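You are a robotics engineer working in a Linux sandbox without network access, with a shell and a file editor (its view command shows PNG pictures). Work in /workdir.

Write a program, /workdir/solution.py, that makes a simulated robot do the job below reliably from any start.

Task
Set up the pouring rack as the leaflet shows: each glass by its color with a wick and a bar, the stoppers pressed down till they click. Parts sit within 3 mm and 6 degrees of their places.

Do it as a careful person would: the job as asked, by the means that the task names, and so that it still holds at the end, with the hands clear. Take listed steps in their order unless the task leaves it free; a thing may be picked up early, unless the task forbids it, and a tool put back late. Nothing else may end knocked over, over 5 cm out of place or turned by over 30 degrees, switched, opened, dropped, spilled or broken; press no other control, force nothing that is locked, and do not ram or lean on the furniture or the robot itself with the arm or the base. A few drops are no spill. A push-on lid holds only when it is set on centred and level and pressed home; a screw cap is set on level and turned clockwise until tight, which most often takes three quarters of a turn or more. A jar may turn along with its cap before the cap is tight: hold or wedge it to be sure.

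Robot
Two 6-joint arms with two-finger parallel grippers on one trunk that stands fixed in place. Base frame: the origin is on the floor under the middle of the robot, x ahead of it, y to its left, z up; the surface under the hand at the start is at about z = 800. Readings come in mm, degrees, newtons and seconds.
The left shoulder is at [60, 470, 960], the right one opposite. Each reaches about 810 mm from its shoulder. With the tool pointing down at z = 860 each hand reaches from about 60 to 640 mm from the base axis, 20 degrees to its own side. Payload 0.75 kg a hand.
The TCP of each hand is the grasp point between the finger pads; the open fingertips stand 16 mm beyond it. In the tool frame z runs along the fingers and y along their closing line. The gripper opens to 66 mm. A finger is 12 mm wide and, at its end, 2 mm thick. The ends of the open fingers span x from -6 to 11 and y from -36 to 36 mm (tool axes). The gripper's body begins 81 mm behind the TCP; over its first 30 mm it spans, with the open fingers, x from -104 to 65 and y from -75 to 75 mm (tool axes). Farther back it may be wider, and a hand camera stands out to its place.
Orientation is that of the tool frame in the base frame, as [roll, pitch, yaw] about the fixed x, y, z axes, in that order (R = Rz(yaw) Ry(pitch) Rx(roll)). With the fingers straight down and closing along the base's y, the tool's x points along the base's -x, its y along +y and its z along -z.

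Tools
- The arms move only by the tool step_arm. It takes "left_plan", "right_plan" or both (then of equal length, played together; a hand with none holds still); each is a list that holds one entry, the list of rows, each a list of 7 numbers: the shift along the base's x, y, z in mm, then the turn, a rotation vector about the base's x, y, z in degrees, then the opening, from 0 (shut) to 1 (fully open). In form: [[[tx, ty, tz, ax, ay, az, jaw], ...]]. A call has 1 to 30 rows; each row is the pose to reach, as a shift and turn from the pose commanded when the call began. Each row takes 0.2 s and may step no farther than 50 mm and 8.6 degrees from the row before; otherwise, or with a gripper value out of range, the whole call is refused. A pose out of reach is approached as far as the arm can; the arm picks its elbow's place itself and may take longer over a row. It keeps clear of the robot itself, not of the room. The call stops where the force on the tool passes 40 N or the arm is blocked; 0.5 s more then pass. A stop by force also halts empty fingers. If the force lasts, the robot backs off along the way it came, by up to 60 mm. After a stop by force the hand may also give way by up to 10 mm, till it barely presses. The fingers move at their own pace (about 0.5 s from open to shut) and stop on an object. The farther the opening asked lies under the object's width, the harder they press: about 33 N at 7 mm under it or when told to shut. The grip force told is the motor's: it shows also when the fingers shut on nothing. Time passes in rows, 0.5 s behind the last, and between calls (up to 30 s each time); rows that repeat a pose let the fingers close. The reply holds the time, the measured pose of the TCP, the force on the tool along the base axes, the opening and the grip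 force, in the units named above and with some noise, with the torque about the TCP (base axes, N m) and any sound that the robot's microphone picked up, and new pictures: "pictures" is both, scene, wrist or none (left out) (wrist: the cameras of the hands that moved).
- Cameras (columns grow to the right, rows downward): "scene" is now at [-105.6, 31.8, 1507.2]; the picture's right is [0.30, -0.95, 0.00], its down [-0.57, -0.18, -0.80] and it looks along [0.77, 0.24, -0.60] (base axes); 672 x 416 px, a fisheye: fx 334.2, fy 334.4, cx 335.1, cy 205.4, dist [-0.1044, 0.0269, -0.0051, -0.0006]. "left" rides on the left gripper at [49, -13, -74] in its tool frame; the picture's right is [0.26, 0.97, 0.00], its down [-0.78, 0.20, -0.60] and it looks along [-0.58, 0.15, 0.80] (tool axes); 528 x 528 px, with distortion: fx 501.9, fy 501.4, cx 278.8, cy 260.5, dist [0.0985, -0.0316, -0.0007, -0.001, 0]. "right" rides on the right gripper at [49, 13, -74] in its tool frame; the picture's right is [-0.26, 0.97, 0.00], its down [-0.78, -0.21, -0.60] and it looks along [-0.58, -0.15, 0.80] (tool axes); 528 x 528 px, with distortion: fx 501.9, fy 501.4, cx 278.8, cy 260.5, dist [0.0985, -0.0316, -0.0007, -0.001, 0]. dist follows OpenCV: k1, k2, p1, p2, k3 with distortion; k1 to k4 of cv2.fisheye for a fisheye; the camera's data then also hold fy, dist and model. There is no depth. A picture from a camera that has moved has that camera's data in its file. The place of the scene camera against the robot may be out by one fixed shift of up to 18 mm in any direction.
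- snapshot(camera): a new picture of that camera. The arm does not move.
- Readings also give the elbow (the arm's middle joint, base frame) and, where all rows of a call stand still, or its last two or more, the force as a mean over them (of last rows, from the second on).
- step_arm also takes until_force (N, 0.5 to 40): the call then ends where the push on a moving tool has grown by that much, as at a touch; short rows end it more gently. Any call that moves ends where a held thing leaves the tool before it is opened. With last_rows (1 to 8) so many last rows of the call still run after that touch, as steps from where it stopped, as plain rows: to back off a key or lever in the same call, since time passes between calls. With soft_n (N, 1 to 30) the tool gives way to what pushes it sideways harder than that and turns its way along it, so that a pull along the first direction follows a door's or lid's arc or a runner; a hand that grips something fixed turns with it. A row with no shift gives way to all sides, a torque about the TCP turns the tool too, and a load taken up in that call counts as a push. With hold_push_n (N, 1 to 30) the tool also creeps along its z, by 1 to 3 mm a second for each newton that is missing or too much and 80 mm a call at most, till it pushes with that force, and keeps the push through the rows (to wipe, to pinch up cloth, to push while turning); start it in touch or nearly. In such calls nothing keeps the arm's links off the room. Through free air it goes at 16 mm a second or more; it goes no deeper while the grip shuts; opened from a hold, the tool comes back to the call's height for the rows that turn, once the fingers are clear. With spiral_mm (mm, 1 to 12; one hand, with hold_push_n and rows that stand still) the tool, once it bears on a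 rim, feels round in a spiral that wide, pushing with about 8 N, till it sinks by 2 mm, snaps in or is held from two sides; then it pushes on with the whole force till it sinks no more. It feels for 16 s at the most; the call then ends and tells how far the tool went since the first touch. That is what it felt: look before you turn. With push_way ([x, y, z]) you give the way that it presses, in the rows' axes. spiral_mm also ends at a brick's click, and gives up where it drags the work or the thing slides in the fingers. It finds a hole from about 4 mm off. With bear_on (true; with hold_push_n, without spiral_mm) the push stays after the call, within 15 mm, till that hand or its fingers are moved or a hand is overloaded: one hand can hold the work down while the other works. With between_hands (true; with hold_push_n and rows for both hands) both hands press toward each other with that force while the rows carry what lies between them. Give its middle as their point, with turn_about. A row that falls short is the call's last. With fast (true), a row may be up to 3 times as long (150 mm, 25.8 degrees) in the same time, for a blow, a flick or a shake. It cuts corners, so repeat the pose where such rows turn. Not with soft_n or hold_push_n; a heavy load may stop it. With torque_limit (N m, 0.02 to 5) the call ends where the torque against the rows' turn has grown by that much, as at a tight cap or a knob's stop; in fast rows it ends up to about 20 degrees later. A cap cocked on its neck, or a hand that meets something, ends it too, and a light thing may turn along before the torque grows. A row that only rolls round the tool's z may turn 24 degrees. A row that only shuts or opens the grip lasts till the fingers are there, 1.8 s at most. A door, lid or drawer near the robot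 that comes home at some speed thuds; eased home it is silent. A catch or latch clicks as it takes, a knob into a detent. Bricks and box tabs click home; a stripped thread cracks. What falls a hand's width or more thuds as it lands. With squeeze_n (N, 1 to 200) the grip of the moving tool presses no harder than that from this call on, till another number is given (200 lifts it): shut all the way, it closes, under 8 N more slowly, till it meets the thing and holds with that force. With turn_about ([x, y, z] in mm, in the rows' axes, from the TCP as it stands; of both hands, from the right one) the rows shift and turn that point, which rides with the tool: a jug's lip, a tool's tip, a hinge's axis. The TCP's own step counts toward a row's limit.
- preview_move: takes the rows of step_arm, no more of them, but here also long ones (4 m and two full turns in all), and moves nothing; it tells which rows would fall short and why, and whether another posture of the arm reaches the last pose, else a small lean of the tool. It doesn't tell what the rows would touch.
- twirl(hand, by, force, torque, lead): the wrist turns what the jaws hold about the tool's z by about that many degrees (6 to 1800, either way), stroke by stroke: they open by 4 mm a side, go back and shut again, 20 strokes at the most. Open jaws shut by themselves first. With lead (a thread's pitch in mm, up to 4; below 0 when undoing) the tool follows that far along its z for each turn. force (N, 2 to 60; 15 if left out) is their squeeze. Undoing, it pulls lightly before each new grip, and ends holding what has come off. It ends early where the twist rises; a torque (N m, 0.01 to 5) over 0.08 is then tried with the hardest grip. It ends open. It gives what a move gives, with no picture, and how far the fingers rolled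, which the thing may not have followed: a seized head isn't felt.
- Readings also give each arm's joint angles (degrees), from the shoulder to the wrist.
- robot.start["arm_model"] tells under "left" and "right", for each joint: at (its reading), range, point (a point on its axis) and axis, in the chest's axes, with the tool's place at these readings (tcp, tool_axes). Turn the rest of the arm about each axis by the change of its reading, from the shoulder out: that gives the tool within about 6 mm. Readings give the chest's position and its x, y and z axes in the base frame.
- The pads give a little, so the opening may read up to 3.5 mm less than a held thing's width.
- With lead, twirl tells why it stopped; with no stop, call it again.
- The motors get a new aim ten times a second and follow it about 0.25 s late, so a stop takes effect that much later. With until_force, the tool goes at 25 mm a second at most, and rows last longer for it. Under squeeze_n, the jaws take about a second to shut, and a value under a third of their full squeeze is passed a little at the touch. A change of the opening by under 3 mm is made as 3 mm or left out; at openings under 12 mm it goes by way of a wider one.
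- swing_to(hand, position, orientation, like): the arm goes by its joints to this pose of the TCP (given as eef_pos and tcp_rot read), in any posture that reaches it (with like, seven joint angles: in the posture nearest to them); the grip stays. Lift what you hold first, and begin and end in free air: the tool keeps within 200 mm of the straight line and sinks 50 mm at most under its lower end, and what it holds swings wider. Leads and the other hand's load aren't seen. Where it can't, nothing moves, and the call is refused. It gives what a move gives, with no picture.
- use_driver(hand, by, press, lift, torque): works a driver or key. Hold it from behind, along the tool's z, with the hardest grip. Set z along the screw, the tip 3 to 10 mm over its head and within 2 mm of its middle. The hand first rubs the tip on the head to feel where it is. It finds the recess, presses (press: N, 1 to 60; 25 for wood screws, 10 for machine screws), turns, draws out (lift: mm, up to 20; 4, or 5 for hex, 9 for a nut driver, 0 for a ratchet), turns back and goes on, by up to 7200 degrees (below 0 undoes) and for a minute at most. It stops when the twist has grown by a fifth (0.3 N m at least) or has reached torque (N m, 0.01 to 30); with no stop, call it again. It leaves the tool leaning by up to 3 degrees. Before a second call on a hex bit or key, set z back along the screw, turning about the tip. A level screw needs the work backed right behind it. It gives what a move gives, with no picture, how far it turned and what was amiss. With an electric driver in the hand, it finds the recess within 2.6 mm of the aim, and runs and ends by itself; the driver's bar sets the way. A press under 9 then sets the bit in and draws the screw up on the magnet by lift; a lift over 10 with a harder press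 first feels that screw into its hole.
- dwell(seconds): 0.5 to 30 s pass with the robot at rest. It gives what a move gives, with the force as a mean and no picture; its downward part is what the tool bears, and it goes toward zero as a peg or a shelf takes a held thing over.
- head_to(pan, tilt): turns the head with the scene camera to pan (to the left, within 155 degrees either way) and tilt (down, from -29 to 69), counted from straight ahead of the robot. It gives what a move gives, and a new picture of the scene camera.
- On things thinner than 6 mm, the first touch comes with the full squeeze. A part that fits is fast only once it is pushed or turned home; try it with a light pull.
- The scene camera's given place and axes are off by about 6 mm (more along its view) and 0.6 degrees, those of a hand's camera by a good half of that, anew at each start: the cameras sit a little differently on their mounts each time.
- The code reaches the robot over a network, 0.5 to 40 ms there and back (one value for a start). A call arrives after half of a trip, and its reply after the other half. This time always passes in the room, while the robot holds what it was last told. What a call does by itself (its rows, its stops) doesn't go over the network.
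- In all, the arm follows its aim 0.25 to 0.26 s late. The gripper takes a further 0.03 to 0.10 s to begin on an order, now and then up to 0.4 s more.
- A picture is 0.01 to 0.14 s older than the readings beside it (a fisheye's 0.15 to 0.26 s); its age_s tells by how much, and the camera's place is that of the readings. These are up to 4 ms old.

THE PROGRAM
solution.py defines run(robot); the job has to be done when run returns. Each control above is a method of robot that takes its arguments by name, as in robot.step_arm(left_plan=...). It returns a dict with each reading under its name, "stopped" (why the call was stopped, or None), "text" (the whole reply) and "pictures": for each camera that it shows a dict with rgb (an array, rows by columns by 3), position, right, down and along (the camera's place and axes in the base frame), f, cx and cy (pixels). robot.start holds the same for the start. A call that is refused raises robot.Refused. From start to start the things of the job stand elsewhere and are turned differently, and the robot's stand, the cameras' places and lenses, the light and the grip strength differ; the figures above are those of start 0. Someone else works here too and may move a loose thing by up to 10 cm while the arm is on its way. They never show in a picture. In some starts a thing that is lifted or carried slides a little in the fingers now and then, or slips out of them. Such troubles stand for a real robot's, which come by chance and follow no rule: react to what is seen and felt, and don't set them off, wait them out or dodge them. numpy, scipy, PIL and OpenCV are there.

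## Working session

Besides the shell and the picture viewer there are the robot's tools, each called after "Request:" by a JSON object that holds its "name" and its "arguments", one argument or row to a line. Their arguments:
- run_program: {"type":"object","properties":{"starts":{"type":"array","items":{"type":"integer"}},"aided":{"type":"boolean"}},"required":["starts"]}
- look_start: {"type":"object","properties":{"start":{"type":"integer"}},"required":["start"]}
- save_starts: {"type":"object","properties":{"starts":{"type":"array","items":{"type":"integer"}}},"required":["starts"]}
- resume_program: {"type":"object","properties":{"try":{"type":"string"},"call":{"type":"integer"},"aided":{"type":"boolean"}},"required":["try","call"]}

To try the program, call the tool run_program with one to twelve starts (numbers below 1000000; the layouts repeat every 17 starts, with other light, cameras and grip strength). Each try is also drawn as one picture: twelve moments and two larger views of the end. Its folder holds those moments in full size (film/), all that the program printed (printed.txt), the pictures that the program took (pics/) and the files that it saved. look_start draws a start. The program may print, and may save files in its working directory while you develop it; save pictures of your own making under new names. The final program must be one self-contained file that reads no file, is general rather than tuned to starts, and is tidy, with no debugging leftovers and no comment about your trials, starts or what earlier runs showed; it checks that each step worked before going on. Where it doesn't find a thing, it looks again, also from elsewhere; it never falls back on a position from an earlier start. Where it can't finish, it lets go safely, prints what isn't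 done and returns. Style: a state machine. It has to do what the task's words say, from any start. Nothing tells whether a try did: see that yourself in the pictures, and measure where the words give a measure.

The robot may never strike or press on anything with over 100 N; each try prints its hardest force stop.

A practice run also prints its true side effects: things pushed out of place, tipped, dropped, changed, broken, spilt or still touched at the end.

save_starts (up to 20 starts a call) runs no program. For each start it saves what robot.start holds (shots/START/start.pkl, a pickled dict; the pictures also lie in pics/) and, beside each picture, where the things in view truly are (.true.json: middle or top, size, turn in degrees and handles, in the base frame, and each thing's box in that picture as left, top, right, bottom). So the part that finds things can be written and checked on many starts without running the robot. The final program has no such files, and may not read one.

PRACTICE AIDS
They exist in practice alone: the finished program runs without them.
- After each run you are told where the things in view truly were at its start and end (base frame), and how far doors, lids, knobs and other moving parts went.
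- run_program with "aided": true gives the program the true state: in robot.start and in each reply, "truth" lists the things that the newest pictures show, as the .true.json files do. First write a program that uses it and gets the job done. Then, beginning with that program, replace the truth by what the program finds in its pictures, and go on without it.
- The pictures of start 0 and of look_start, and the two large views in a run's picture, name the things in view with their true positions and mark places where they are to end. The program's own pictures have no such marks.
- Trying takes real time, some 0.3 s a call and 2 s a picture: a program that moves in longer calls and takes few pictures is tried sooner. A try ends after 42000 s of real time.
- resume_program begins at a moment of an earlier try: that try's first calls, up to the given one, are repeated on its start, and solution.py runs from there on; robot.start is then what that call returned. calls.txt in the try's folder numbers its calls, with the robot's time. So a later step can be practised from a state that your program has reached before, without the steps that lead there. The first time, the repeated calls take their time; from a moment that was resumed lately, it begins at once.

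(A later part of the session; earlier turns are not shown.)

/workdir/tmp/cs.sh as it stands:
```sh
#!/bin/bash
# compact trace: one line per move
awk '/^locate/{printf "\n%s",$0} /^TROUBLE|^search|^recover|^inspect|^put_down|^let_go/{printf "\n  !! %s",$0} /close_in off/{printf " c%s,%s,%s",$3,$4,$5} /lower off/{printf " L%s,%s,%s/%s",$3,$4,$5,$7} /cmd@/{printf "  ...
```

Request:
{"name": "run_program", "arguments": {
  "starts": [1,2,4,6,7,13],
  "aided": true
}}

```text
start 1: the program ran to its end; ended at 1284 s after 825 calls; force stops 0; side effects: none; picture: runs/019_start1/film.png
truly, at the start (base frame, mm): pouring rack middle [350.0, -74.0, 814.0], turned -92.0 degrees; pink votive glass middle [443.0, 85.0, 841.0], turned 18.0 degrees; votive wick middle [317.0, 318.0, 857.0], turned -90.0 degrees; wick bar middle [399.0, -262.0, 814.0], turned 11.0 degrees; teal votive glass middle [454.0, 350.0, 841.0], turned -122.0 degrees; votive wick middle [317.0, 240.0, 857.0], turned -90.0 degrees; wick bar middle [481.0, -285.0, 811.0], turned -79.0 degrees; yellow votive glass middle [413.0, 162.0, 841.0], turned -90.0 degrees; votive wick middle [318.0, 162.0, 857.0], turned -90.0 degrees; wick bar middle [470.0, -369.0, 814.0], turned 92.0 degrees; purple votive glass middle [391.0, 257.0, 841.0], turned 107.0 degrees; votive wick middle [318.0, 84.0, 857.0], turned -90.0 degrees; wick bar middle [444.0, -456.0, 814.0], turned 165.0 degrees; scent marker middle [400.0, -531.0, 857.0], turned -180.0 degrees; wick stopper middle [365.0, -201.0, 807.0], turned 130.0 degrees; wick stopper middle [277.0, -360.0, 815.0], turned -134.0 degrees
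truly, at the end (base frame, mm): pouring rack middle [350.0, -74.0, 814.0], turned -92.0 degrees; pink votive glass middle [399.0, -27.0, 849.0], turned 45.0 degrees; votive wick middle [300.0, -122.0, 871.0], turned 118.0 degrees; wick bar middle [300.0, -123.0, 882.0], turned 88.0 degrees; teal votive glass middle [397.0, -123.0, 849.0], turned 72.0 degrees; wick bar middle [399.0, -26.0, 882.0], turned 87.0 degrees; yellow votive glass middle [304.0, -24.0, 849.0], turned -165.0 degrees; wick bar middle [304.0, -24.0, 882.0], turned -92.0 degrees; purple votive glass middle [300.0, -122.0, 849.0], turned -61.0 degrees; wick bar middle [398.0, -123.0, 882.0], turned -92.0 degrees; scent marker middle [351.0, -74.0, 865.0], turned 89.0 degrees; bar board middle [374.0, -378.0, 810.0], turned -91.0 degrees; glass board middle [367.0, 201.0, 804.0], turned -90.0 degrees; leaflet middle [608.0, -340.0, 933.0], turned -90.0 degrees
The rack is set up.
calls 826 cpu 69

start 2: the program ran to its end; ended at 815 s after 520 calls; force stops 0; side effects: none; picture: runs/019_start2/film.png
truly, at the start (base frame, mm): pouring rack middle [367.0, 32.0, 814.0], turned -89.0 degrees; pink votive glass middle [430.0, 205.0, 841.0], turned -84.0 degrees; votive wick middle [310.0, 427.0, 857.0], turned -84.0 degrees; wick bar middle [386.0, -128.0, 814.0], turned -1.0 degrees; teal votive glass middle [432.0, 478.0, 841.0], turned -38.0 degrees; votive wick middle [318.0, 350.0, 857.0], turned -84.0 degrees; wick bar middle [435.0, -223.0, 814.0], turned -83.0 degrees; yellow votive glass middle [421.0, 283.0, 841.0], turned -84.0 degrees; votive wick middle [327.0, 272.0, 857.0], turned -84.0 degrees; wick bar middle [395.0, -306.0, 814.0], turned -7.0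 degrees; purple votive glass middle [442.0, 366.0, 841.0], turned 30.0 degrees; votive wick middle [335.0, 195.0, 857.0], turned -84.0 degrees; wick bar middle [420.0, -384.0, 814.0], turned 8.0 degrees; scent marker middle [373.0, -248.0, 857.0], turned 37.0 degrees; wick stopper middle [324.0, -206.0, 815.0], turned 18.0 degrees; wick stopper middle [275.0, -246.0, 815.0], turned -119.0 degrees
truly, at the end (base frame, mm): pouring rack middle [367.0, 32.0, 814.0], turned -89.0 degrees; pink votive glass middle [414.0, 81.0, 849.0], turned -128.0 degrees; wick bar middle [318.0, 79.0, 882.0], turned 91.0 degrees; teal votive glass middle [416.0, -16.0, 849.0], turned 143.0 degrees; votive wick middle [318.0, 80.0, 872.0], turned 41.0 degrees; wick bar middle [318.0, -15.0, 882.0], turned -89.0 degrees; yellow votive glass middle [318.0, 79.0, 849.0], turned -127.0 degrees; votive wick middle [415.0, 81.0, 871.0], turned -169.0 degrees; wick bar middle [416.0, -16.0, 882.0], turned -89.0 degrees; purple votive glass middle [319.0, -16.0, 849.0], turned 105.0 degrees; wick bar middle [420.0, -384.0, 814.0], turned 8.0 degrees; scent marker middle [373.0, -248.0, 857.0], turned 37.0 degrees; wick stopper middle [284.0, -349.0, 815.0], turned -111.0 degrees; wick stopper middle [286.0, -424.0, 815.0], turned 13.0 degrees; glass board middle [372.0, 317.0, 804.0], turned -84.0 degrees; bar board middle [370.0, -289.0, 810.0], turned -86.0 degrees
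Not done: bar of the pink seat, stopper of the teal seat, stopper of the pink seat, stopper of the purple seat, stopper of the yellow seat, marker
calls 521 cpu 50

start 4: the program ran to its end; ended at 1369 s after 899 calls; force stops 0; side effects: none; picture: runs/019_start4/film.png
truly, at the start (base frame, mm): pouring rack middle [430.0, -130.0, 814.0], turned -90.0 degrees; pink votive glass middle [491.0, 39.0, 841.0], turned -77.0 degrees; votive wick middle [357.0, 277.0, 857.0], turned -87.0 degrees; wick bar middle [474.0, -272.0, 811.0], turned -52.0 degrees; teal votive glass middle [502.0, 310.0, 841.0], turned 89.0 degrees; votive wick middle [361.0, 199.0, 857.0], turned -87.0 degrees; wick bar middle [475.0, -355.0, 814.0], turned 0.0 degrees; yellow votive glass middle [459.0, 126.0, 841.0], turned -87.0 degrees; votive wick middle [364.0, 121.0, 857.0], turned -87.0 degrees; wick bar middle [511.0, -424.0, 814.0], turned 137.0 degrees; purple votive glass middle [451.0, 220.0, 841.0], turned -106.0 degrees; votive wick middle [368.0, 43.0, 857.0], turned -87.0 degrees; wick bar middle [475.0, -475.0, 814.0], turned 0.0 degrees; scent marker middle [389.0, -431.0, 857.0], turned -38.0 degrees; glass board middle [412.0, 162.0, 804.0], turned -87.0 degrees; bar board middle [430.0, -420.0, 810.0], turned -90.0 degrees
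truly, at the end (base frame, mm): pouring rack middle [430.0, -130.0, 814.0], turned -90.0 degrees; pink votive glass middle [478.0, -82.0, 849.0], turned -107.0 degrees; votive wick middle [381.0, -81.0, 871.0], turned 111.0 degrees; wick bar middle [477.0, -82.0, 882.0], turned -90.0 degrees; teal votive glass middle [478.0, -178.0, 849.0], turned 0.0 degrees; wick bar middle [383.0, -175.0, 882.0], turned 90.0 degrees; yellow votive glass middle [381.0, -81.0, 849.0], turned -86.0 degrees; wick bar middle [477.0, -178.0, 882.0], turned 91.0 degrees; purple votive glass middle [382.0, -177.0, 849.0], turned -15.0 degrees; wick bar middle [380.0, -81.0, 882.0], turned 90.0 degrees; scent marker middle [389.0, -431.0, 857.0], turned -38.0 degrees; wick stopper middle [315.0, -338.0, 807.0], turned 154.0 degrees; bar board middle [430.0, -420.0, 810.0], turned -90.0 degrees
pick: the wick is not seen in the fingers
pick: the fingers shut to 0.0 mm on the bar
thread: the bar has slid in the fingers
verify: the bar of the yellow seat is off by 3.8 mm and 11.9 degrees
Not done: stopper of the yellow seat, marker
calls 900 cpu 80

start 6: the program ran to its end; ended at 1424 s after 923 calls; force stops 0; side effects: none; picture: runs/019_start6/film.png
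truly, at the start (base frame, mm): pouring rack middle [420.0, -74.0, 814.0], turned 7.0 degrees; pink votive glass middle [481.0, 104.0, 841.0], turned 177.0 degrees; votive wick middle [354.0, 335.0, 857.0], turned -88.0 degrees; wick bar middle [487.0, -212.0, 814.0], turned -10.0 degrees; teal votive glass middle [495.0, 348.0, 841.0], turned 151.0 degrees; votive wick middle [357.0, 257.0, 857.0], turned -88.0 degrees; wick bar middle [509.0, -312.0, 811.0], turned -167.0 degrees; yellow votive glass middle [455.0, 183.0, 841.0], turned -88.0 degrees; votive wick middle [360.0, 180.0, 857.0], turned -88.0 degrees; wick bar middle [472.0, -356.0, 814.0], turned -1.0 degrees; purple votive glass middle [452.0, 261.0, 841.0], turned -88.0 degrees; votive wick middle [364.0, 102.0, 857.0], turned -88.0 degrees; wick bar middle [424.0, -431.0, 814.0], turned -118.0 degrees; scent marker middle [329.0, -327.0, 857.0], turned 64.0 degrees; wick stopper middle [305.0, -241.0, 807.0], turned -147.0 degrees; wick stopper middle [343.0, -280.0, 815.0], turned 42.0 degrees
truly, at the end (base frame, mm): pouring rack middle [420.0, -74.0, 814.0], turned 7.0 degrees; pink votive glass middle [368.0, -33.0, 849.0], turned -176.0 degrees; wick bar middle [476.0, -114.0, 882.0], turned 6.0 degrees; teal votive glass middle [462.0, -20.0, 849.0], turned -21.0 degrees; wick bar middle [462.0, -20.0, 882.0], turned -174.0 degrees; yellow votive glass middle [380.0, -129.0, 849.0], turned 114.0 degrees; votive wick middle [380.0, -129.0, 871.0], turned 148.0 degrees; wick bar middle [380.0, -129.0, 882.0], turned -173.0 degrees; purple votive glass middle [475.0, -115.0, 849.0], turned 159.0 degrees; wick bar middle [368.0, -33.0, 882.0], turned 7.0 degrees; scent marker middle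 [420.0, -74.0, 865.0], turned 7.0 degrees; bar board middle [427.0, -361.0, 810.0], turned -91.0 degrees; glass board middle [409.0, 221.0, 804.0], turned -88.0 degrees
seat: the purple glass stops 6 mm above its place
insert: the stopper has slid in the fingers
The rack is set up.
calls 924 cpu 73

start 7: the program ran to its end; ended at 1446 s after 842 calls; force stops 0; side effects: none; picture: runs/019_start7/film.png
truly, at the start (base frame, mm): pouring rack middle [435.0, -131.0, 814.0], turned -91.0 degrees; pink votive glass middle [519.0, 66.0, 841.0], turned 165.0 degrees; votive wick middle [358.0, 313.0, 857.0], turned -84.0 degrees; wick bar middle [475.0, -295.0, 814.0], turned 0.0 degrees; teal votive glass middle [436.0, 325.0, 841.0], turned 56.0 degrees; votive wick middle [366.0, 235.0, 857.0], turned -84.0 degrees; wick bar middle [475.0, -355.0, 814.0], turned 0.0 degrees; yellow votive glass middle [456.0, 147.0, 841.0], turned 170.0 degrees; votive wick middle [375.0, 158.0, 857.0], turned -84.0 degrees; wick bar middle [457.0, -440.0, 814.0], turned 73.0 degrees; purple votive glass middle [460.0, 246.0, 841.0], turned -84.0 degrees; votive wick middle [383.0, 80.0, 857.0], turned -84.0 degrees; wick bar middle [533.0, -515.0, 811.0], turned -77.0 degrees; scent marker middle [414.0, -549.0, 857.0], turned -127.0 degrees; wick stopper middle [357.0, -248.0, 807.0], turned -169.0 degrees; wick stopper middle [399.0, -361.0, 815.0], turned 57.0 degrees
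truly, at the end (base frame, mm): pouring rack middle [435.0, -131.0, 814.0], turned -91.0 degrees; pink votive glass middle [484.0, -84.0, 849.0], turned 118.0 degrees; wick bar middle [475.0, -295.0, 814.0], turned 0.0 degrees; teal votive glass middle [482.0, -179.0, 849.0], turned -140.0 degrees; votive wick middle [386.0, -177.0, 871.0], turned -73.0 degrees; wick bar middle [475.0, -355.0, 814.0], turned 0.0 degrees; yellow votive glass middle [388.0, -81.0, 849.0], turned -178.0 degrees; wick bar middle [457.0, -440.0, 814.0], turned 73.0 degrees; purple votive glass middle [386.0, -177.0, 849.0], turned 64.0 degrees; votive wick middle [491.0, -426.0, 817.0], turned 70.0 degrees; wick bar middle [533.0, -515.0, 811.0], turned -77.0 degrees; scent marker middle [414.0, -549.0, 857.0], turned -127.0 degrees; wick stopper middle [357.0, -248.0, 807.0], turned -169.0 degrees; wick stopper middle [399.0, -361.0, 815.0], turned 57.0 degrees; wick stopper middle [317.0, -484.0, 807.0], turned -153.0 degrees; wick stopper middle [337.0, -531.0, 815.0], turned -20.0 degrees
seat: the yellow glass stops 5 mm above its place
seat: the yellow glass stops 5 mm above its place
seat: the yellow glass stops 6 mm above its place
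insert: the wick has slid in the fingers
recover: the wick is not seen in the fingers
carry: the wick is not seen in the fingers
insert: the wick has slid in the fingers
insert: the wick has slid in the fingers
pick: the wick is not seen in the fingers
recover: the wick is not seen in the fingers
recover: the wick is not seen in the fingers
insert: the wick is not seen in the fingers
insert: the wick is not seen in the fingers
pick: the fingers shut to 0.0 mm on the wick
pick: the wick is not seen in the fingers
recover: the wick is not seen in the fingers
recover: the wick is not seen in the fingers
insert: the wick is not seen in the fingers
insert: the wick is not seen in the fingers
Not done: wick of the pink seat, bar of the teal seat, bar of the pink seat, bar of the purple seat, bar of the yellow seat, stopper of the teal seat, stopper of the pink seat, stopper of the purple seat, stopper of the yellow seat, marker
calls 843 cpu 120

start 13: the program ran to its end; ended at 1539 s after 955 calls; force stops 0; side effects: none; picture: runs/019_start13/film.png
truly, at the start (base frame, mm): pouring rack middle [357.0, -19.0, 814.0], turned -92.0 degrees; pink votive glass middle [447.0, 127.0, 841.0], turned -15.0 degrees; votive wick middle [311.0, 373.0, 857.0], turned -89.0 degrees; wick bar middle [457.0, -177.0, 814.0], turned -3.0 degrees; teal votive glass middle [437.0, 435.0, 837.0], turned 97.0 degrees; votive wick middle [312.0, 295.0, 857.0], turned -89.0 degrees; wick bar middle [447.0, -239.0, 814.0], turned 158.0 degrees; yellow votive glass middle [409.0, 219.0, 841.0], turned -89.0 degrees; votive wick middle [314.0, 217.0, 857.0], turned -89.0 degrees; wick bar middle [427.0, -312.0, 814.0], turned -1.0 degrees; purple votive glass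 middle [398.0, 349.0, 841.0], turned 139.0 degrees; votive wick middle [316.0, 139.0, 857.0], turned -89.0 degrees; wick bar middle [428.0, -394.0, 814.0], turned 156.0 degrees; scent marker middle [384.0, -490.0, 849.0], turned 79.0 degrees; wick stopper middle [290.0, -329.0, 815.0], turned 65.0 degrees; wick stopper middle [267.0, -399.0, 807.0], turned 106.0 degrees
truly, at the end (base frame, mm): pouring rack middle [357.0, -19.0, 814.0], turned -92.0 degrees; pink votive glass middle [407.0, 27.0, 849.0], turned -32.0 degrees; wick bar middle [407.0, 27.0, 882.0], turned 88.0 degrees; teal votive glass middle [403.0, -68.0, 849.0], turned -90.0 degrees; votive wick middle [306.0, -64.0, 871.0], turned 135.0 degrees; wick bar middle [306.0, -64.0, 882.0], turned -93.0 degrees; yellow votive glass middle [311.0, 31.0, 849.0], turned 44.0 degrees; wick bar middle [311.0, 31.0, 882.0], turned 87.0 degrees; purple votive glass middle [306.0, -64.0, 849.0], turned -88.0 degrees; wick bar middle [402.0, -68.0, 882.0], turned -92.0 degrees; scent marker middle [356.0, -19.0, 865.0], turned 88.0 degrees; bar board middle [382.0, -316.0, 810.0], turned -91.0 degrees; glass board middle [363.0, 257.0, 804.0], turned -89.0 degrees; leaflet middle [608.0, -290.0, 933.0], turned -90.0 degrees; gift tag middle [570.0, 435.0, 800.0], turned -95.0 degrees; rubber stamp middle [550.0, 280.0, 834.0], turned -90.0 degrees
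pick: the stopper is not seen in the fingers
recover: the stopper is not seen in the fingers
recover: the stopper is not seen in the fingers
insert: the stopper is not seen in the fingers
insert: the stopper is not seen in the fingers
The rack is set up.
calls 956 cpu 91
```

```bash
cd /workdir && for s in 2 4; do echo == $s; bash tmp/cs.sh runs/019_start$s; done
```

```text
== 2

@100 teal glass left lean 12 to glass c-0.3,0.4,0.2 c-1.1,0.4,-1.9 L-0.6,0.3,0.2/1.5 V0.97/0.96:0.8,-0.3,-0.1,0.1,-0.1,-0.0
@137 pink glass left lean 0 to glass c0.1,0.3,0.0 c-0.4,0.8,-0.6 L-0.1,-0.7,0.3/1.0 V0.94/0.94:0.2,0.7,-0.1,0.2,-0.1,-0.0
@171 purple glass left lean 0 to glass c0.1,0.0,0.1 c0.4,-0.1,0.6 L0.1,-0.6,-0.1/5.1 V0.94/0.91:-0.6,0.8,-0.2,-0.0,-0.1,0.0
@205 yellow glass left lean 0 to glass c-0.0,0.2,0.0 c0.8,-1.1,0.9 L-0.1,-0.1,-0.7/0.5 V0.95/0.93:-0.1,-0.1,-0.6,0.1,-0.1,0.0
@238 wick left lean 12 to wick c0.5,0.4,-0.1 c2.6,-0.9,0.9 c-0.2,-0.7,2.5 L-0.4,-0.5,-0.8/-0.2 V0.71/0.68:0.2,0.4,-1.0,0.2,-0.1,0.0
@277 wick left lean 0 to wick c0.9,0.1,0.0 c0.5,1.5,-0.0 c0.4,0.1,-0.2 L0.2,0.5,-1.2/5.7 V0.78/0.77:0.1,0.0,1.3,0.2,0.4,0.0
@318 wick left lean 0 to wick c0.4,-0.3,0.3 c0.6,-0.7,0.6 L-0.3,-0.3,-0.9/-0.3 V0.72/0.69:0.5,0.3,0.0,0.0,0.1,-0.0
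@352 wick left lean 0 to wick c-0.1,-0.4,0.3 c1.5,0.1,0.8 c-0.3,0.2,-0.3 L0.6,-0.7,-0.9/-0.2 V0.81/0.77:-0.4,0.9,-0.8,0.2,-0.7,0.0
@391 bar right lean 24 to bar c0.2,0.8,0.1 c0.2,-0.2,-0.9 L0.2,0.2,-0.9/-0.0 c1.5,0.5,1.8 L1.0,0.8,-0.7/0.2 V0.89/0.85:-1.0,-0.4,-1.2,-0.3,-0.8,0.5
@436 bar right lean 24 tilt 3.0 to bar c0.1,-0.9,0.3 c1.1,0.1,0.9 L-0.4,-0.7,-0.8/0.9 c0.3,0.3,0.6 L1.0,-1.5,-0.9/1.1 V0.83/0.82:-0.7,1.3,0.2,1.2,-1.0,-0.3
@476 bar right lean 12 tilt 2.0 to bar c-0.6,0.4,-0.7 c0.0,1.6,1.0 L-0.2,0.2,0.4/-0.0 c0.5,0.1,0.5 L-0.1,-0.5,-0.1/0.9 V0.87/0.85:-0.1,0.4,-1.1,-0.6,-0.9,0.4
== 4

@102 pink glass right lean -30 to glass c-1.8,1.3,0.3 c0.3,0.4,0.4 L-0.3,-0.2,-0.6/-0.2 V0.92/0.90:-0.4,0.1,0.3,0.0,0.2,-0.0
@136 teal glass left lean -15 to 450.  30. 808. c0.1,0.5,-0.4 c0.5,0.5,0.0 L0.3,0.6,-0.5/-0.0
@159 purple glass left lean -48 to glass c0.8,0.4,-0.9 c0.8,0.2,1.4 L-0.0,0.0,-1.8/3.4 V0.64/0.60:-0.3,-1.0,0.1,0.4,0.4,0.0
@194 yellow glass left lean 24 to glass c0.8,0.9,0.4 c0.8,-0.0,0.2 L0.9,-0.0,-0.0/2.0 V0.86/0.68:-0.8,0.2,-0.5,-0.1,-0.1,-0.0
@228 teal glass right lean 24 to glass c-0.5,-0.4,-0.0 c0.4,-0.5,-0.1 L-0.1,0.0,-0.2/0.3 V0.98/0.97:-0.0,0.0,0.2,0.3,-0.0,0.0
@265 wick right lean 12 to wick c0.2,-0.5,-1.3 c0.4,0.9,1.3 L0.1,0.6,-0.4/0.9 V0.87/0.87:-0.2,-0.6,0.2,-0.0,-0.2,0.0
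@300 wick left lean 24 to 350.  10. 808. c0.4,-0.2,0.0
  !! TROUBLE pick 317 the wick is not seen in the fingers
  !! recover@317 c-0.5,-0.3,0.2 L-0.4,0.0,-0.5/1.4
@331 wick left lean 24 to wick c-0.5,0.0,0.0 c1.4,0.5,-0.0 L1.2,0.7,-1.9/0.5 V0.81/0.77:0.4,0.4,-0.3,0.0,0.2,0.0
@367 wick right lean 12 to wick c-0.7,0.3,-0.4 c-0.1,0.1,0.2 L0.4,-0.2,-0.2/0.0 V0.81/0.79:-0.7,0.6,-0.2,-0.1,-0.2,0.0
@403 wick left lean 24 to 350.  10. 808. c0.0,0.4,-0.1 c0.0,-0.5,-0.3 L-0.7,0.3,-1.2/1.3
@428 wick right lean 12 to wick c0.2,0.4,0.2 c-0.3,-0.0,0.1 L-1.0,0.0,-0.1/0.8 V0.78/0.76:0.8,0.4,-0.5,-0.1,-0.1,-0.0
@467 bar right lean 0 to bar c0.5,-0.3,-0.1 c-0.3,-0.4,0.2 L-0.2,-0.4,-0.6/-0.2 c0.1,0.2,0.6 L0.4,0.3,0.6/0.2 V0.88/0.81:-0.2,-0.3,0.3,-0.4,-1.1,-0.2
@508 bar right lean 0 to bar c-0.1,0.4,0.1
  !! TROUBLE pick 521 the fingers shut to 0.0 mm on the bar
  !! recover@521
@523 bar right lean 24 to bar
  !! search@529
@540 bar right lean 24 tilt 8.0 to bar c0.2,0.6,-0.4 c0.3,0.4,0.7
  !! TROUBLE thread 564 the bar has slid in the fingers
  !! recover@564 c0.7,-0.6,-0.3 L0.6,0.3,0.7/-0.3 c-0.1,0.2,-0.7 L0.1,-0.3,-0.2/0.1 V0.83/0.77:-0.6,0.4,-0.4,-0.5,-2.1,-0.2
@592 bar right lean 24 tilt 7.0 to bar c0.4,0.5,0.0 c0.5,0.0,-0.5 L-0.6,0.1,0.5/-0.3 c1.1,0.1,0.9 L0.7,-0.1,-0.6/-0.6 V0.80/0.75:-0.8,0.1,0.2,-0.6,-0.9,0.8
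@633 bar right lean 0 tilt 5.0 to bar c2.5,0.1,2.1 c-0.9,0.9,-0.1 L0.4,-0.7,-0.6/-0.3 c0.0,0.2,0.0 L0.0,-2.6,-3.1/6.3 V0.92/0.87:2.3,3.0,-0.6,-0.2,-1.5,11.8
  !! TROUBLE verify 677 the bar is off by 3.8 mm and 11.9 degrees
  !! recover@677
@678 bar left lean 24 to bar c0.3,-0.2,-0.2 c1.9,0.3,0.3 L-0.7,-0.5,1.2/0.7 c-0.1,0.7,0.0 L0.9,0.1,0.2/0.3 V0.85/0.84:-0.7,0.1,-0.2,0.1,-2.2,0.4
@721 stopper right lean 24 to stopper c0.6,-0.7,0.6 c0.2,-0.1,0.3 L0.5,-0.3,-0.1/-0.4 c0.7,0.7,0.8 L0.3,0.1,-1.7/0.7 snap18.0 V0.80/0.76:-0.5,0.7,1.3,0.5,0.4,-0.0
@771 stopper right lean 12 to stopper c0.8,-0.4,0.3 c-0.0,-0.4,0.3 L0.0,-0.7,-0.4/-0.1 c0.1,0.7,0.4 L-0.5,0.4,-0.9/1.6 snap16.82 V0.79/0.75:0.4,-0.8,1.5,-0.1,-0.3,0.0
@821 stopper right lean -90 tilt 88.0 to  355. -565.  816. c0.1,-0.8,-0.4 c0.3,-0.2,-0.3 L-0.4,-0.6,-0.5/-0.3
@848 stopper right lean 42 tilt 89.0 to stopper c0.6,-0.3,-0.5 c1.5,-0.0,-0.1 L-1.0,0.7,0.9/0.6 c0.7,-0.5,-0.0 L1.2,-0.5,-0.5/0.4 snap12.75 V0.73/0.73:-0.5,0.1,0.8,0.7,1.2,-0.0
```

View /workdir/runs/019_start1/film.png

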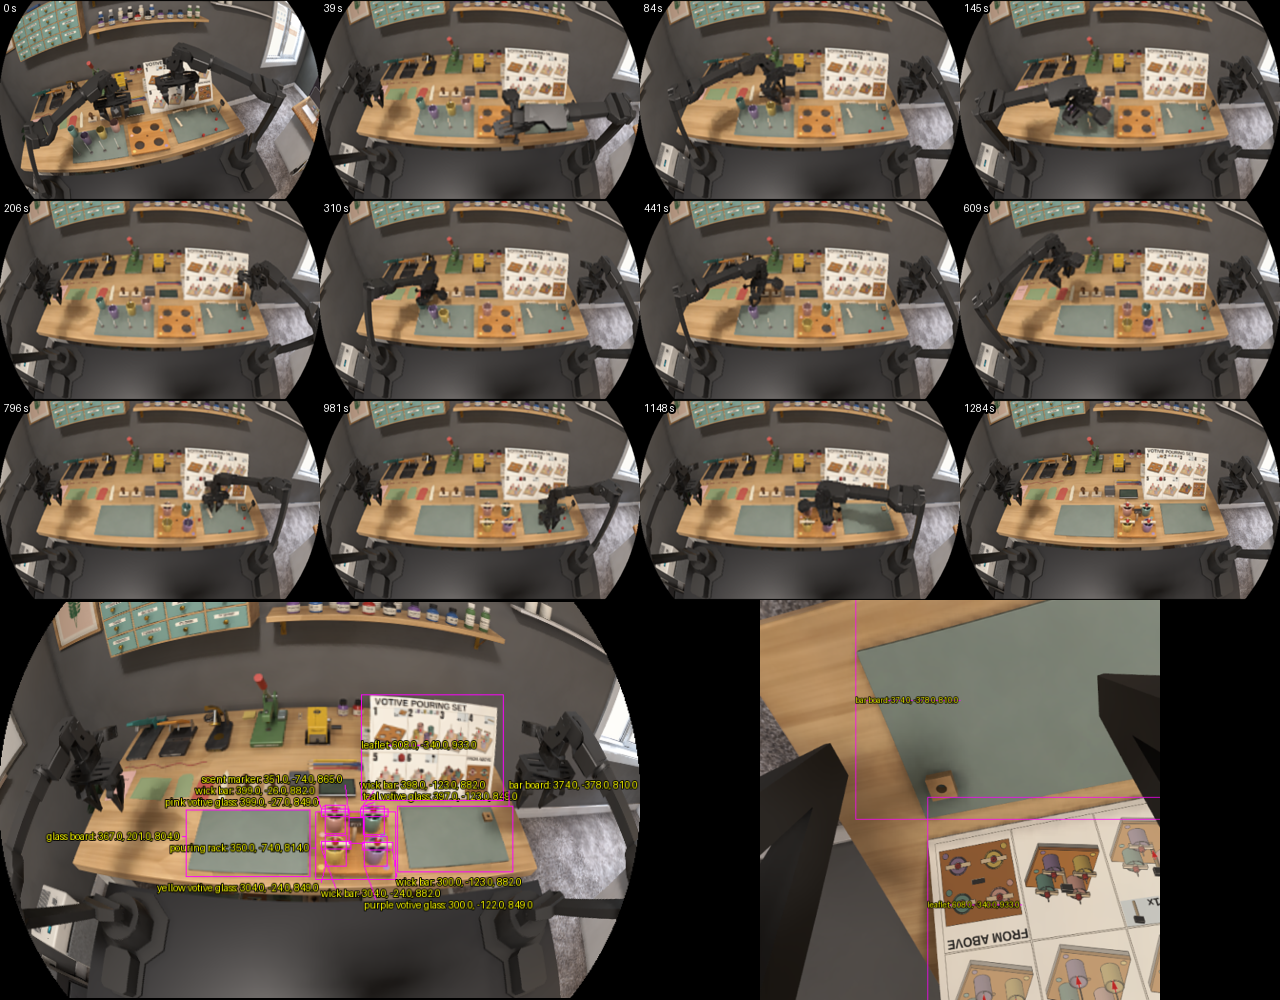

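```bash
cd /workdir && for s in 6 7 13; do echo == $s; bash tmp/cs.sh runs/019_start$s | cut -c1-230; done; cat dv.py tmp/e2.py
```

```text
== 6

@95 teal glass left lean 24 to glass c-0.4,1.2,0.6 c-0.0,0.1,-0.6 L-0.0,-0.8,-0.4/-1.0 V0.94/0.93:-0.4,0.9,0.3,0.1,0.1,-0.0
@133 purple glass left lean 42 to glass c-0.8,0.4,0.3 c-0.1,-0.4,-1.8 L0.1,1.6,-5.6/7.4
  !! TROUBLE seat 169 the purple glass stops 6 mm above its place
  !! recover@169 c0.0,2.6,1.4 c0.8,-0.6,3.5 L0.0,-0.8,-0.5/0.2 V0.97/0.95:0.4,0.7,-0.3,-0.2,-0.2,-0.0
@195 pink glass left lean 12 to glass c-1.0,-0.7,-0.3 c0.3,0.3,-0.0 L-0.7,0.0,-1.3/-0.2 V0.93/0.88:0.8,-0.1,-0.5,0.1,-0.0,-0.0
@231 yellow glass left lean 35 to glass c-0.0,-0.1,0.2 c-0.7,-1.0,0.6 L-0.8,0.7,-0.1/1.2 V0.97/0.97:0.7,-0.8,-0.3,-0.0,-0.0,-0.0
@267 wick left lean 24 to wick c-0.5,0.3,0.4 c2.6,-1.0,2.3 c-1.7,0.8,0.0 c0.1,0.5,-0.2 L-0.2,0.6,0.2/0.4 V0.88/0.88:0.0,-0.8,-1.4,-0.0,-0.0,0.0
@313 wick right lean 24 to wick c-0.8,-0.3,-0.6 c0.3,-0.9,0.3 L-0.1,-0.7,-1.8/1.8 V0.83/0.80:-0.4,0.5,-0.3,0.1,-0.3,0.0
@351 wick left lean 12 to wick c-0.5,-0.0,0.1 c0.0,-0.9,-0.0 L-0.8,0.8,-1.0/1.0 V0.86/0.78:0.7,-0.9,-0.0,0.1,0.1,-0.0
@387 wick left lean 0 to 340.  90. 808. c-0.6,-0.9,0.3 c0.6,0.6,0.5 L0.3,0.4,-1.2/2.0
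@414 wick right lean 24 to wick c-0.6,-0.7,1.6 c0.0,1.8,2.1 c-1.0,0.3,-0.0 L-0.4,1.9,-1.1/-0.2 V0.79/0.78:0.4,0.0,-0.0,-0.2,0.1,-0.0
@456 bar right lean 24 to bar c-0.6,0.8,-0.3 c0.2,0.4,0.5 L-0.1,0.3,1.2/-0.2 c-0.3,-0.2,-0.1 L-0.2,1.3,-0.2/1.2 V0.85/0.81:0.2,-0.9,-0.4,1.7,-0.0,-0.5
@498 bar right lean 0 to bar c0.2,0.9,0.6 c-0.3,-0.1,-0.2 L-0.1,0.6,-1.1/0.0 c-0.6,0.9,-0.2 L-0.2,-0.1,-0.3/-0.2 V0.84/0.83:1.2,0.1,0.8,-0.3,-0.4,-0.8
@541 bar right lean 12 tilt 3.0 to bar c-0.1,0.2,1.0 c-0.1,0.6,0.6 L-1.0,0.0,-0.5/-0.4 c0.2,0.2,1.5 L-0.5,-0.9,-1.4/0.6 V0.91/0.88:0.5,0.5,0.3,-0.3,-0.1,-0.7
@581 bar right lean 30 tilt 6.0 to  480. -350.  808. c0.5,-0.6,0.1 c-0.5,-0.1,0.2 L0.2,0.1,0.0/0.1
@607 bar right lean 24 to bar c-0.1,0.3,-0.7 c0.4,0.1,1.0 L0.3,-0.6,-0.2/0.4 c0.8,0.5,0.6 L0.1,-1.2,-1.3/0.9 V0.89/0.88:-0.2,1.2,-0.5,0.4,0.5,-0.6
@650 stopper right lean 12 to stopper c-1.1,-1.0,0.4 c0.2,0.4,0.5 L0.6,0.0,-0.6/-0.1 c0.2,1.6,1.6 L-0.2,1.3,-0.9/1.5 snap17.08 V0.74/0.69:0.1,-0.9,1.3,0.3,-0.1,0.0
@699 stopper right lean 24 to stopper c0.1,0.9,0.1 c1.1,1.7,0.2 c-0.5,-0.1,-1.1 L-0.9,0.8,0.5/0.4 c0.2,-0.3,-0.3 L-1.7,-1.3,-2.4/3.2 snap22.77 V0.60/0.47:0.2,-0.2,1.5,1.1,-0.1,0.0
@755 stopper right lean 35 to stopper c0.9,0.4,0.1 c-0.5,0.7,-0.3 L-0.1,1.6,4.3/-0.3 c0.6,0.6,1.2 L0.5,0.6,-1.3/0.3 snap13.61 V0.70/0.67:0.1,-0.7,0.6,-0.8,-0.5,-0.0
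@803 stopper right lean 90 tilt 90.0 to  505. -365.  816. c0.7,0.5,0.1 c-1.0,0.7,0.1
  !! TROUBLE insert 825 the stopper has slid in the fingers
  !! recover@825 c0.2,0.4,-1.0 L-0.2,-0.0,0.8/0.2
@837 stopper right lean 42 tilt 90.0 to stopper c-0.2,0.3,-0.4 c0.8,0.4,0.7 L0.6,-0.6,0.6/-0.4 c-0.6,-0.2,1.1 L-1.0,-0.1,-1.9/0.8 snap11.76 V0.81/0.77:0.7,0.1,0.6,0.7,0.1,-0.0
@884 marker right lean 0 to marker c0.6,0.6,-0.4 c0.0,-0.0,0.4 L0.5,0.4,0.0/-0.0 V0.89/0.84:-0.0,-0.4,-1.4,0.0,-0.2,0.0
== 7

@104 purple glass left lean 24 to 430.   0. 800. c-0.2,0.1,0.1 c0.2,-0.0,-0.0 L-0.8,0.0,-0.5/-0.2
@131 pink glass right lean 42 to glass c-0.6,0.7,-0.1 c-0.3,0.4,-0.6 L0.0,1.0,0.5/0.6 V0.93/0.92:-0.2,-0.8,-0.9,0.1,0.0,-0.0
@170 teal glass left lean -30 to 500.   0. 800. c0.3,0.4,0.2 c-0.8,-0.6,0.2 L-1.4,-1.2,-1.0/0.1
@196 yellow glass left lean 24 to glass c-0.2,0.1,0.2 c-0.1,-0.7,0.3 L-1.7,1.2,-5.0/9.2
  !! TROUBLE seat 232 the yellow glass stops 5 mm above its place
  !! recover@232 c-0.8,-0.7,0.2 L-1.2,1.3,-5.3/5.1
  !! TROUBLE seat 253 the yellow glass stops 5 mm above its place
  !! recover@253 c-1.2,-0.6,0.8 L-1.5,1.7,-5.9/7.8
  !! TROUBLE seat 273 the yellow glass stops 6 mm above its place
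  !! recover@273
  !! put_down@274 c-0.2,0.6,0.5 L0.4,-0.5,-0.3/1.3
@286 yellow glass left lean -30 to glass c0.6,0.3,-0.2 c-0.5,0.1,0.5 L0.1,-0.7,-0.6/-0.4 V0.92/0.88:0.0,1.0,0.3,0.1,-0.0,0.0
@321 purple glass right lean -15 to glass c-1.1,1.7,0.2 c0.2,1.1,0.7 L0.1,-0.4,-0.4/-0.1 V0.92/0.88:-0.2,0.4,0.1,0.1,0.1,-0.0
@357 teal glass right lean 24 to glass c-0.2,-1.3,0.3 c-0.0,0.4,-0.3 L0.2,-0.5,-0.2/1.1 V0.96/0.95:-0.2,0.7,0.3,-0.0,-0.1,-0.0
@394 wick right lean 24 to wick c-0.5,0.7,1.1 c-1.0,-0.2,-1.0
  !! TROUBLE insert 421 the wick has slid in the fingers
  !! recover@421
  !! TROUBLE recover 423 the wick is not seen in the fingers
  !! recover@423
  !! TROUBLE carry 430 the wick is not seen in the fingers
  !! recover@430
  !! put_down@431 c-0.2,2.0,1.0
  !! TROUBLE insert 437 the wick has slid in the fingers
  !! recover@437
  !! put_down@438 c-0.4,1.2,0.7
  !! TROUBLE insert 444 the wick has slid in the fingers
  !! recover@444
  !! let_go@445 L0.2,-0.2,-63.3/4.8
  !! recover@460
  !! search@461
@472 wick left lean 24 to 330.   0. 800. c-1.0,-0.4,-0.5 c-0.2,-0.8,-0.5 L-0.9,0.1,-1.3/2.1
@499 wick left lean 35 to 380.   0. 800. c0.2,0.4,-0.5
  !! TROUBLE pick 515 the wick is not seen in the fingers
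  !! recover@515
  !! TROUBLE recover 517 the wick is not seen in the fingers
  !! recover@517
  !! TROUBLE recover 519 the wick is not seen in the fingers
  !! recover@519
  !! put_down@520 c-0.8,-0.2,-0.7
  !! TROUBLE insert 528 the wick is not seen in the fingers
  !! recover@528
  !! put_down@529 c-0.2,0.5,0.3
  !! TROUBLE insert 535 the wick is not seen in the fingers
  !! recover@535
  !! let_go@536 L0.0,-0.1,-65.7/12.6
  !! recover@550
  !! search@551
@559 wick left lean 24 to wick c-0.1,-0.3,0.1 c0.2,-0.3,0.4 L-0.4,0.6,-2.5/1.7 V0.76/0.69:-0.7,0.7,-1.1,-0.1,-0.1,0.0
@595 wick right lean 12 tilt 2.0 to wick c0.7,-1.0,-0.1 c1.2,-0.2,0.2 L0.2,-0.7,-0.3/0.0 V0.77/0.74:-0.5,0.8,-0.5,-0.1,-0.1,0.0
@631 wick left lean 90 tilt 95.0 to 399.  50. 818. c0.7,-0.1,0.2 c-0.6,0.8,0.3 L0.4,-0.6,0.1/0.0
@656 wick right lean -48 tilt 93.0 to 330.   0. 800. c-0.8,-3.6,-37.7
  !! TROUBLE pick 672 the fingers shut to 0.0 mm on the wick
  !! recover@672
@674 wick left lean -90 tilt 97.0 to 399.  50. 818. c-0.5,0.4,0.2 c0.9,-0.0,0.3 L0.5,0.2,0.7/-0.2
@701 wick right lean 52 tilt 92.0 to 330.   0. 800. c-2.0,0.2,-3.0
  !! TROUBLE pick 719 the wick is not seen in the fingers
  !! recover@719
  !! TROUBLE recover 721 the wick is not seen in the fingers
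  !! recover@721
  !! TROUBLE recover 723 the wick is not seen in the fingers
  !! recover@723
  !! put_down@724 c-1.4,1.1,-0.4
  !! TROUBLE insert 731 the wick is not seen in the fingers
  !! recover@731
  !! put_down@732 c-0.4,0.5,-0.1
  !! TROUBLE insert 738 the wick is not seen in the fingers
  !! recover@738
  !! let_go@739 L11.1,20.4,13.2/-2.6
  !! recover@764
  !! search@765
@778 wick left lean -52 tilt 94.0 to 330.   0. 800. c0.5,0.0,-0.6 c-0.6,-0.1,-0.1 L-0.9,-1.2,-1.2/1.0
@804 wick right lean 0 to wick c-1.0,0.2,-0.9 c0.4,-0.6,-0.1 L0.2,-0.7,-0.0/0.6 V0.74/0.61:-0.0,0.4,1.0,-0.2,-0.7,0.0
== 13

@100 pink glass left lean 12 to glass c1.4,0.1,1.0 c-0.6,-0.0,0.7 L-0.4,-0.4,-0.4/-0.3 V0.97/0.97:0.2,0.3,-0.2,0.0,0.1,-0.0
@135 yellow glass left lean 0 to glass c-0.3,-0.1,-0.0 c0.1,-0.6,0.3 L-0.5,-0.0,-0.6/2.5 V0.88/0.83:0.4,0.2,0.2,0.1,-0.0,0.0
@170 purple glass left lean 12 to glass c1.4,0.2,1.1 c-0.2,-0.7,0.3 L-0.3,-0.4,-0.4/2.2 V0.89/0.81:-0.3,0.5,-0.0,0.2,-0.1,-0.0
@205 teal glass left lean 24 tilt 15.0 to glass c0.0,-0.2,0.1 c0.3,-0.6,1.7 L0.3,-0.6,0.1/1.2 V0.95/0.94:-0.0,0.9,-0.1,0.0,-0.1,-0.0
@239 wick left lean 12 to wick c1.2,-0.1,1.1 c0.6,-0.4,0.0 L-0.5,0.0,-0.7/2.7 V0.77/0.65:0.4,-0.2,0.5,-0.1,0.0,-0.0
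@275 wick left lean 0 to wick c-0.5,0.7,0.6 c-0.1,-0.1,0.1 L-0.5,0.0,-1.2/3.3 V0.83/0.79:0.2,0.1,0.1,-0.1,0.1,0.0
@309 wick left lean 24 to wick c-0.1,0.6,-0.4 c0.9,-0.1,1.4 L0.0,1.0,-2.9/0.3 V0.78/0.71:-0.4,-0.4,-0.5,0.4,-0.2,-0.0
@346 wick left lean 12 to wick c0.0,0.7,-0.2 c0.1,-0.1,-0.3 L-0.1,-0.1,-0.5/3.4 V0.84/0.81:-0.3,0.8,-0.1,0.0,0.2,0.0
@382 bar right lean 12 to bar c-0.4,0.5,0.7 c-0.3,0.8,0.6 L-0.2,-0.2,-0.1/0.5 c-0.7,0.2,0.1 L0.4,-0.2,-1.0/0.2 V0.81/0.76:-0.5,0.2,0.5,0.7,-2.4,-0.5
@429 bar right lean 24 to bar c-0.7,1.0,0.7 c0.8,-0.6,-0.4 L0.9,-1.4,0.6/0.2 c1.2,-0.2,1.4 L1.4,-1.5,-2.0/1.1 V0.79/0.72:-1.6,1.2,-0.4,0.2,-1.5,0.5
@475 bar right lean 24 tilt 3.0 to bar c-0.5,0.7,0.3 c-0.4,0.3,0.4 L0.7,-0.3,0.0/-0.4 c-1.0,0.1,0.7 L-1.3,0.2,-0.8/1.4 V0.93/0.91:0.9,-0.4,-0.5,-0.3,-0.7,-0.3
@521 bar right lean 24 to bar c-0.4,0.9,-0.4 c0.5,-0.1,0.2 L-0.5,-0.0,-1.3/-0.1 c0.5,-0.1,-0.2 L0.2,-0.8,-0.7/0.1 V0.84/0.79:-0.3,0.6,-0.3,0.5,-2.8,-0.4
@565 stopper right lean 12 to stopper c0.5,0.0,0.1 c0.5,0.5,-0.6 L0.3,-0.0,0.5/0.1 c0.6,0.3,0.0 L0.8,0.1,-0.3/0.7 snap15.36 V0.76/0.68:-0.8,0.5,1.3,0.1,0.0,-0.0
@616 stopper right lean -135 tilt 178.0 to  410. -272.  816. c-0.2,0.2,0.4 c0.3,-0.1,-0.5 L0.6,0.4,0.5/0.7
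@642 stopper right lean 42 tilt 91.0 to stopper c-0.8,-0.4,0.3
  !! TROUBLE pick 658 the stopper is not seen in the fingers
  !! recover@658
  !! TROUBLE recover 660 the stopper is not seen in the fingers
  !! recover@660
  !! TROUBLE recover 662 the stopper is not seen in the fingers
  !! recover@662
  !! put_down@663 c-0.4,-0.9,-2.4
  !! TROUBLE insert 671 the stopper is not seen in the fingers
  !! recover@671
  !! put_down@672 c0.3,-0.1,-2.8
  !! TROUBLE insert 678 the stopper is not seen in the fingers
  !! recover@678
  !! let_go@679 L0.1,-0.7,-10.6/5.5
  !! recover@689
  !! search@690
@701 stopper right lean 90 tilt 91.0 to  385. -245.  816. c0.0,-0.9,-0.0 c-0.1,0.6,0.2 L0.4,0.1,-0.7/-0.2
@727 stopper right lean 42 tilt 90.0 to stopper c0.1,-0.2,-0.5 c0.7,0.4,0.9 L0.2,0.1,-0.4/0.1 c-0.7,0.4,-1.5 L0.2,-0.1,-0.4/0.1 snap13.74 V0.74/0.71:-0.5,-0.8,1.4,0.2,-0.9,0.0
@777 stopper right lean 24 to stopper c-0.7,-0.6,-0.6 c-0.6,-0.1,0.4 L0.9,-0.5,0.0/0.3 c0.0,-0.1,0.8 L-0.5,-0.8,-1.9/1.3 snap14.9 V0.80/0.76:0.1,0.6,0.8,-0.3,-0.0,0.0
@824 stopper right lean 90 tilt 87.0 to  385. -285.  816. c0.2,0.2,-0.7 c0.5,0.0,-1.0 L-0.1,-1.1,0.1/-0.1
@850 stopper right lean 52 tilt 90.0 to stopper c-0.4,1.0,0.3 c0.2,0.2,1.1 L0.2,-1.0,-0.4/0.0 c-1.1,0.9,1.8 L-1.1,0.8,-1.0/0.1 snap12.79 V0.71/0.70:-0.6,-0.6,0.8,-0.3,-0.8,-0.0
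@896 marker right lean 0 to marker c-0.9,-0.1,-0.8 c0.4,-0.5,-1.2 c0.4,1.4,-0.5 c0.5,1.1,-0.3 c-0.9,-1.8,-0.2 c-0.1,1.5,1.1 L-1.1,-0.8,-11.1/4.8 V0.82/0.80:-0.6,-0.8,-0.8,0.4,-0.0,0.5
"""dev drawing helpers"""
import sys; sys.path.insert(0,'/workdir')
from lib import *
import pickle,time
np.set_printoptions(suppress=True,linewidth=200,precision=2)
def load(run):
    import glob
    return pickle.load(open((glob.glob(f'/workdir/runs/{run}/log.pkl')+glob.glob(f'/workdir/runs/{run}*/log.pkl'))[0],'rb'))
def head(s):
    import glob
    return load(glob.glob(f'/workdir/runs/01[34]_start{s}')[0].split('/')[-1])
def draw(view,items,zoom=1,crop=None,things=(),text=None,flip=False):
    im=np.clip(view.rgb,0,255).astype(np.uint8); o=np.zeros(2)
    if crop is not None:
        c,h=crop; o=np.rint(np.array(c)-h); im=cv2.warpAffine(im,np.float32([[1,0,-o[0]],[0,1,-o[1]]]),(2*h,2*h))
    im=cv2.resize(im,None,fx=zoom,fy=zoom,interpolation=cv2.INTER_CUBIC)
    cols=[(255,0,255),(0,255,0),(0,200,255),(255,255,0)]
    for k,(shape,T) in enumerate(items):
        e=view.outline(shape,T,things) if isinstance(shape,Shape) else shape
        if len(e)==0: continue
        for p in (view.project(apply(T,e[:,:3]))-o+.5)*zoom-.5:
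            if abs(p).max()<1e4: cv2.circle(im,(int(p[0]*16),int(p[1]*16)),14,cols[k%4],-1,cv2.LINE_AA,4)
    if flip: im=np.ascontiguousarray(im[::-1,::-1])
    if text: cv2.putText(im,text,(4,14),0,.45,(255,255,0),1,cv2.LINE_AA)
    return im
def sheet(ims,out,cols=3):
    h=max(i.shape[0] for i in ims);w=max(i.shape[1] for i in ims); rows=(len(ims)+cols-1)//cols
    S=np.zeros((rows*h,min(cols,len(ims))*w,3),np.uint8)
    for k,i in enumerate(ims): S[k//cols*h:k//cols*h+i.shape[0],k%cols*w:k%cols*w+i.shape[1]]=i
    cv2.imwrite(out,S[...,::-1])
KIND={k.name:k for k in KINDS}
def view_of(r):
    side,p=list(r['pictures'].items())[0]; back=inv(r['cam'])@r['tool']
    riders=[(fingers(round(r['width'])),back)]+([(KIND[r['held']].shape,back@r['hold'])] if r.get('held') else [])
    v=View(p,r['cam'],riders); v.side=side; v.r=r; return v
def views_of(L,tag): return [view_of(r) for n,kw,r,t in L if t==tag and 'cam' in r]
import sys; sys.path.insert(0,'/workdir'); sys.path.insert(0,'/workdir/tmp')
from dv import *
def bench_at(L,i):
    B=[r['bench'] for n,kw,r,t in L[:i+1] if 'bench' in r][-1]; b=Bench(); b.rack,b.mats,b.leaflet=B['rack'],B['mats'],B['leaflet']
    for k,T,s in B['parts']: p=Part(KIND[k],T); p.seat=s; b.parts.append(p)
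    return b
if __name__=='__main__':
    L=load('017_start0'); b=bench_at(L,156); m=b.parts.pop(); V=views_of(L,'survey')
    H=hints(b,V,MARKER,MARKER.rests[:1],808); print([(round(norm((T-m.pose)[:3,3])),round(wrap(heading(T[:3,0])-heading(m.pose[:3,0]),180))) for T in H[:20]])
    seen=showing(V,m.shape,m.pose,b.solids()); T,s=best_fit(b,MARKER,m.pose,seen,b.solids()); print(s,len(seen))
    ims=[draw(v,[(m.shape,T)],zoom=1,crop=(v.project(m.centre),110)) for v in seen]
    for v in seen: print(colour([v],apply(T,MARKER.swatch),()))
    C=[v for v in views_of(L,'calibrate') if v.side=='right']; ims.append(cv2.resize(draw(C[-1],[(RACK,b.rack)]),(440,440))); print(len(C))
    sheet(ims,'tmp/a.png',cols=4)
```

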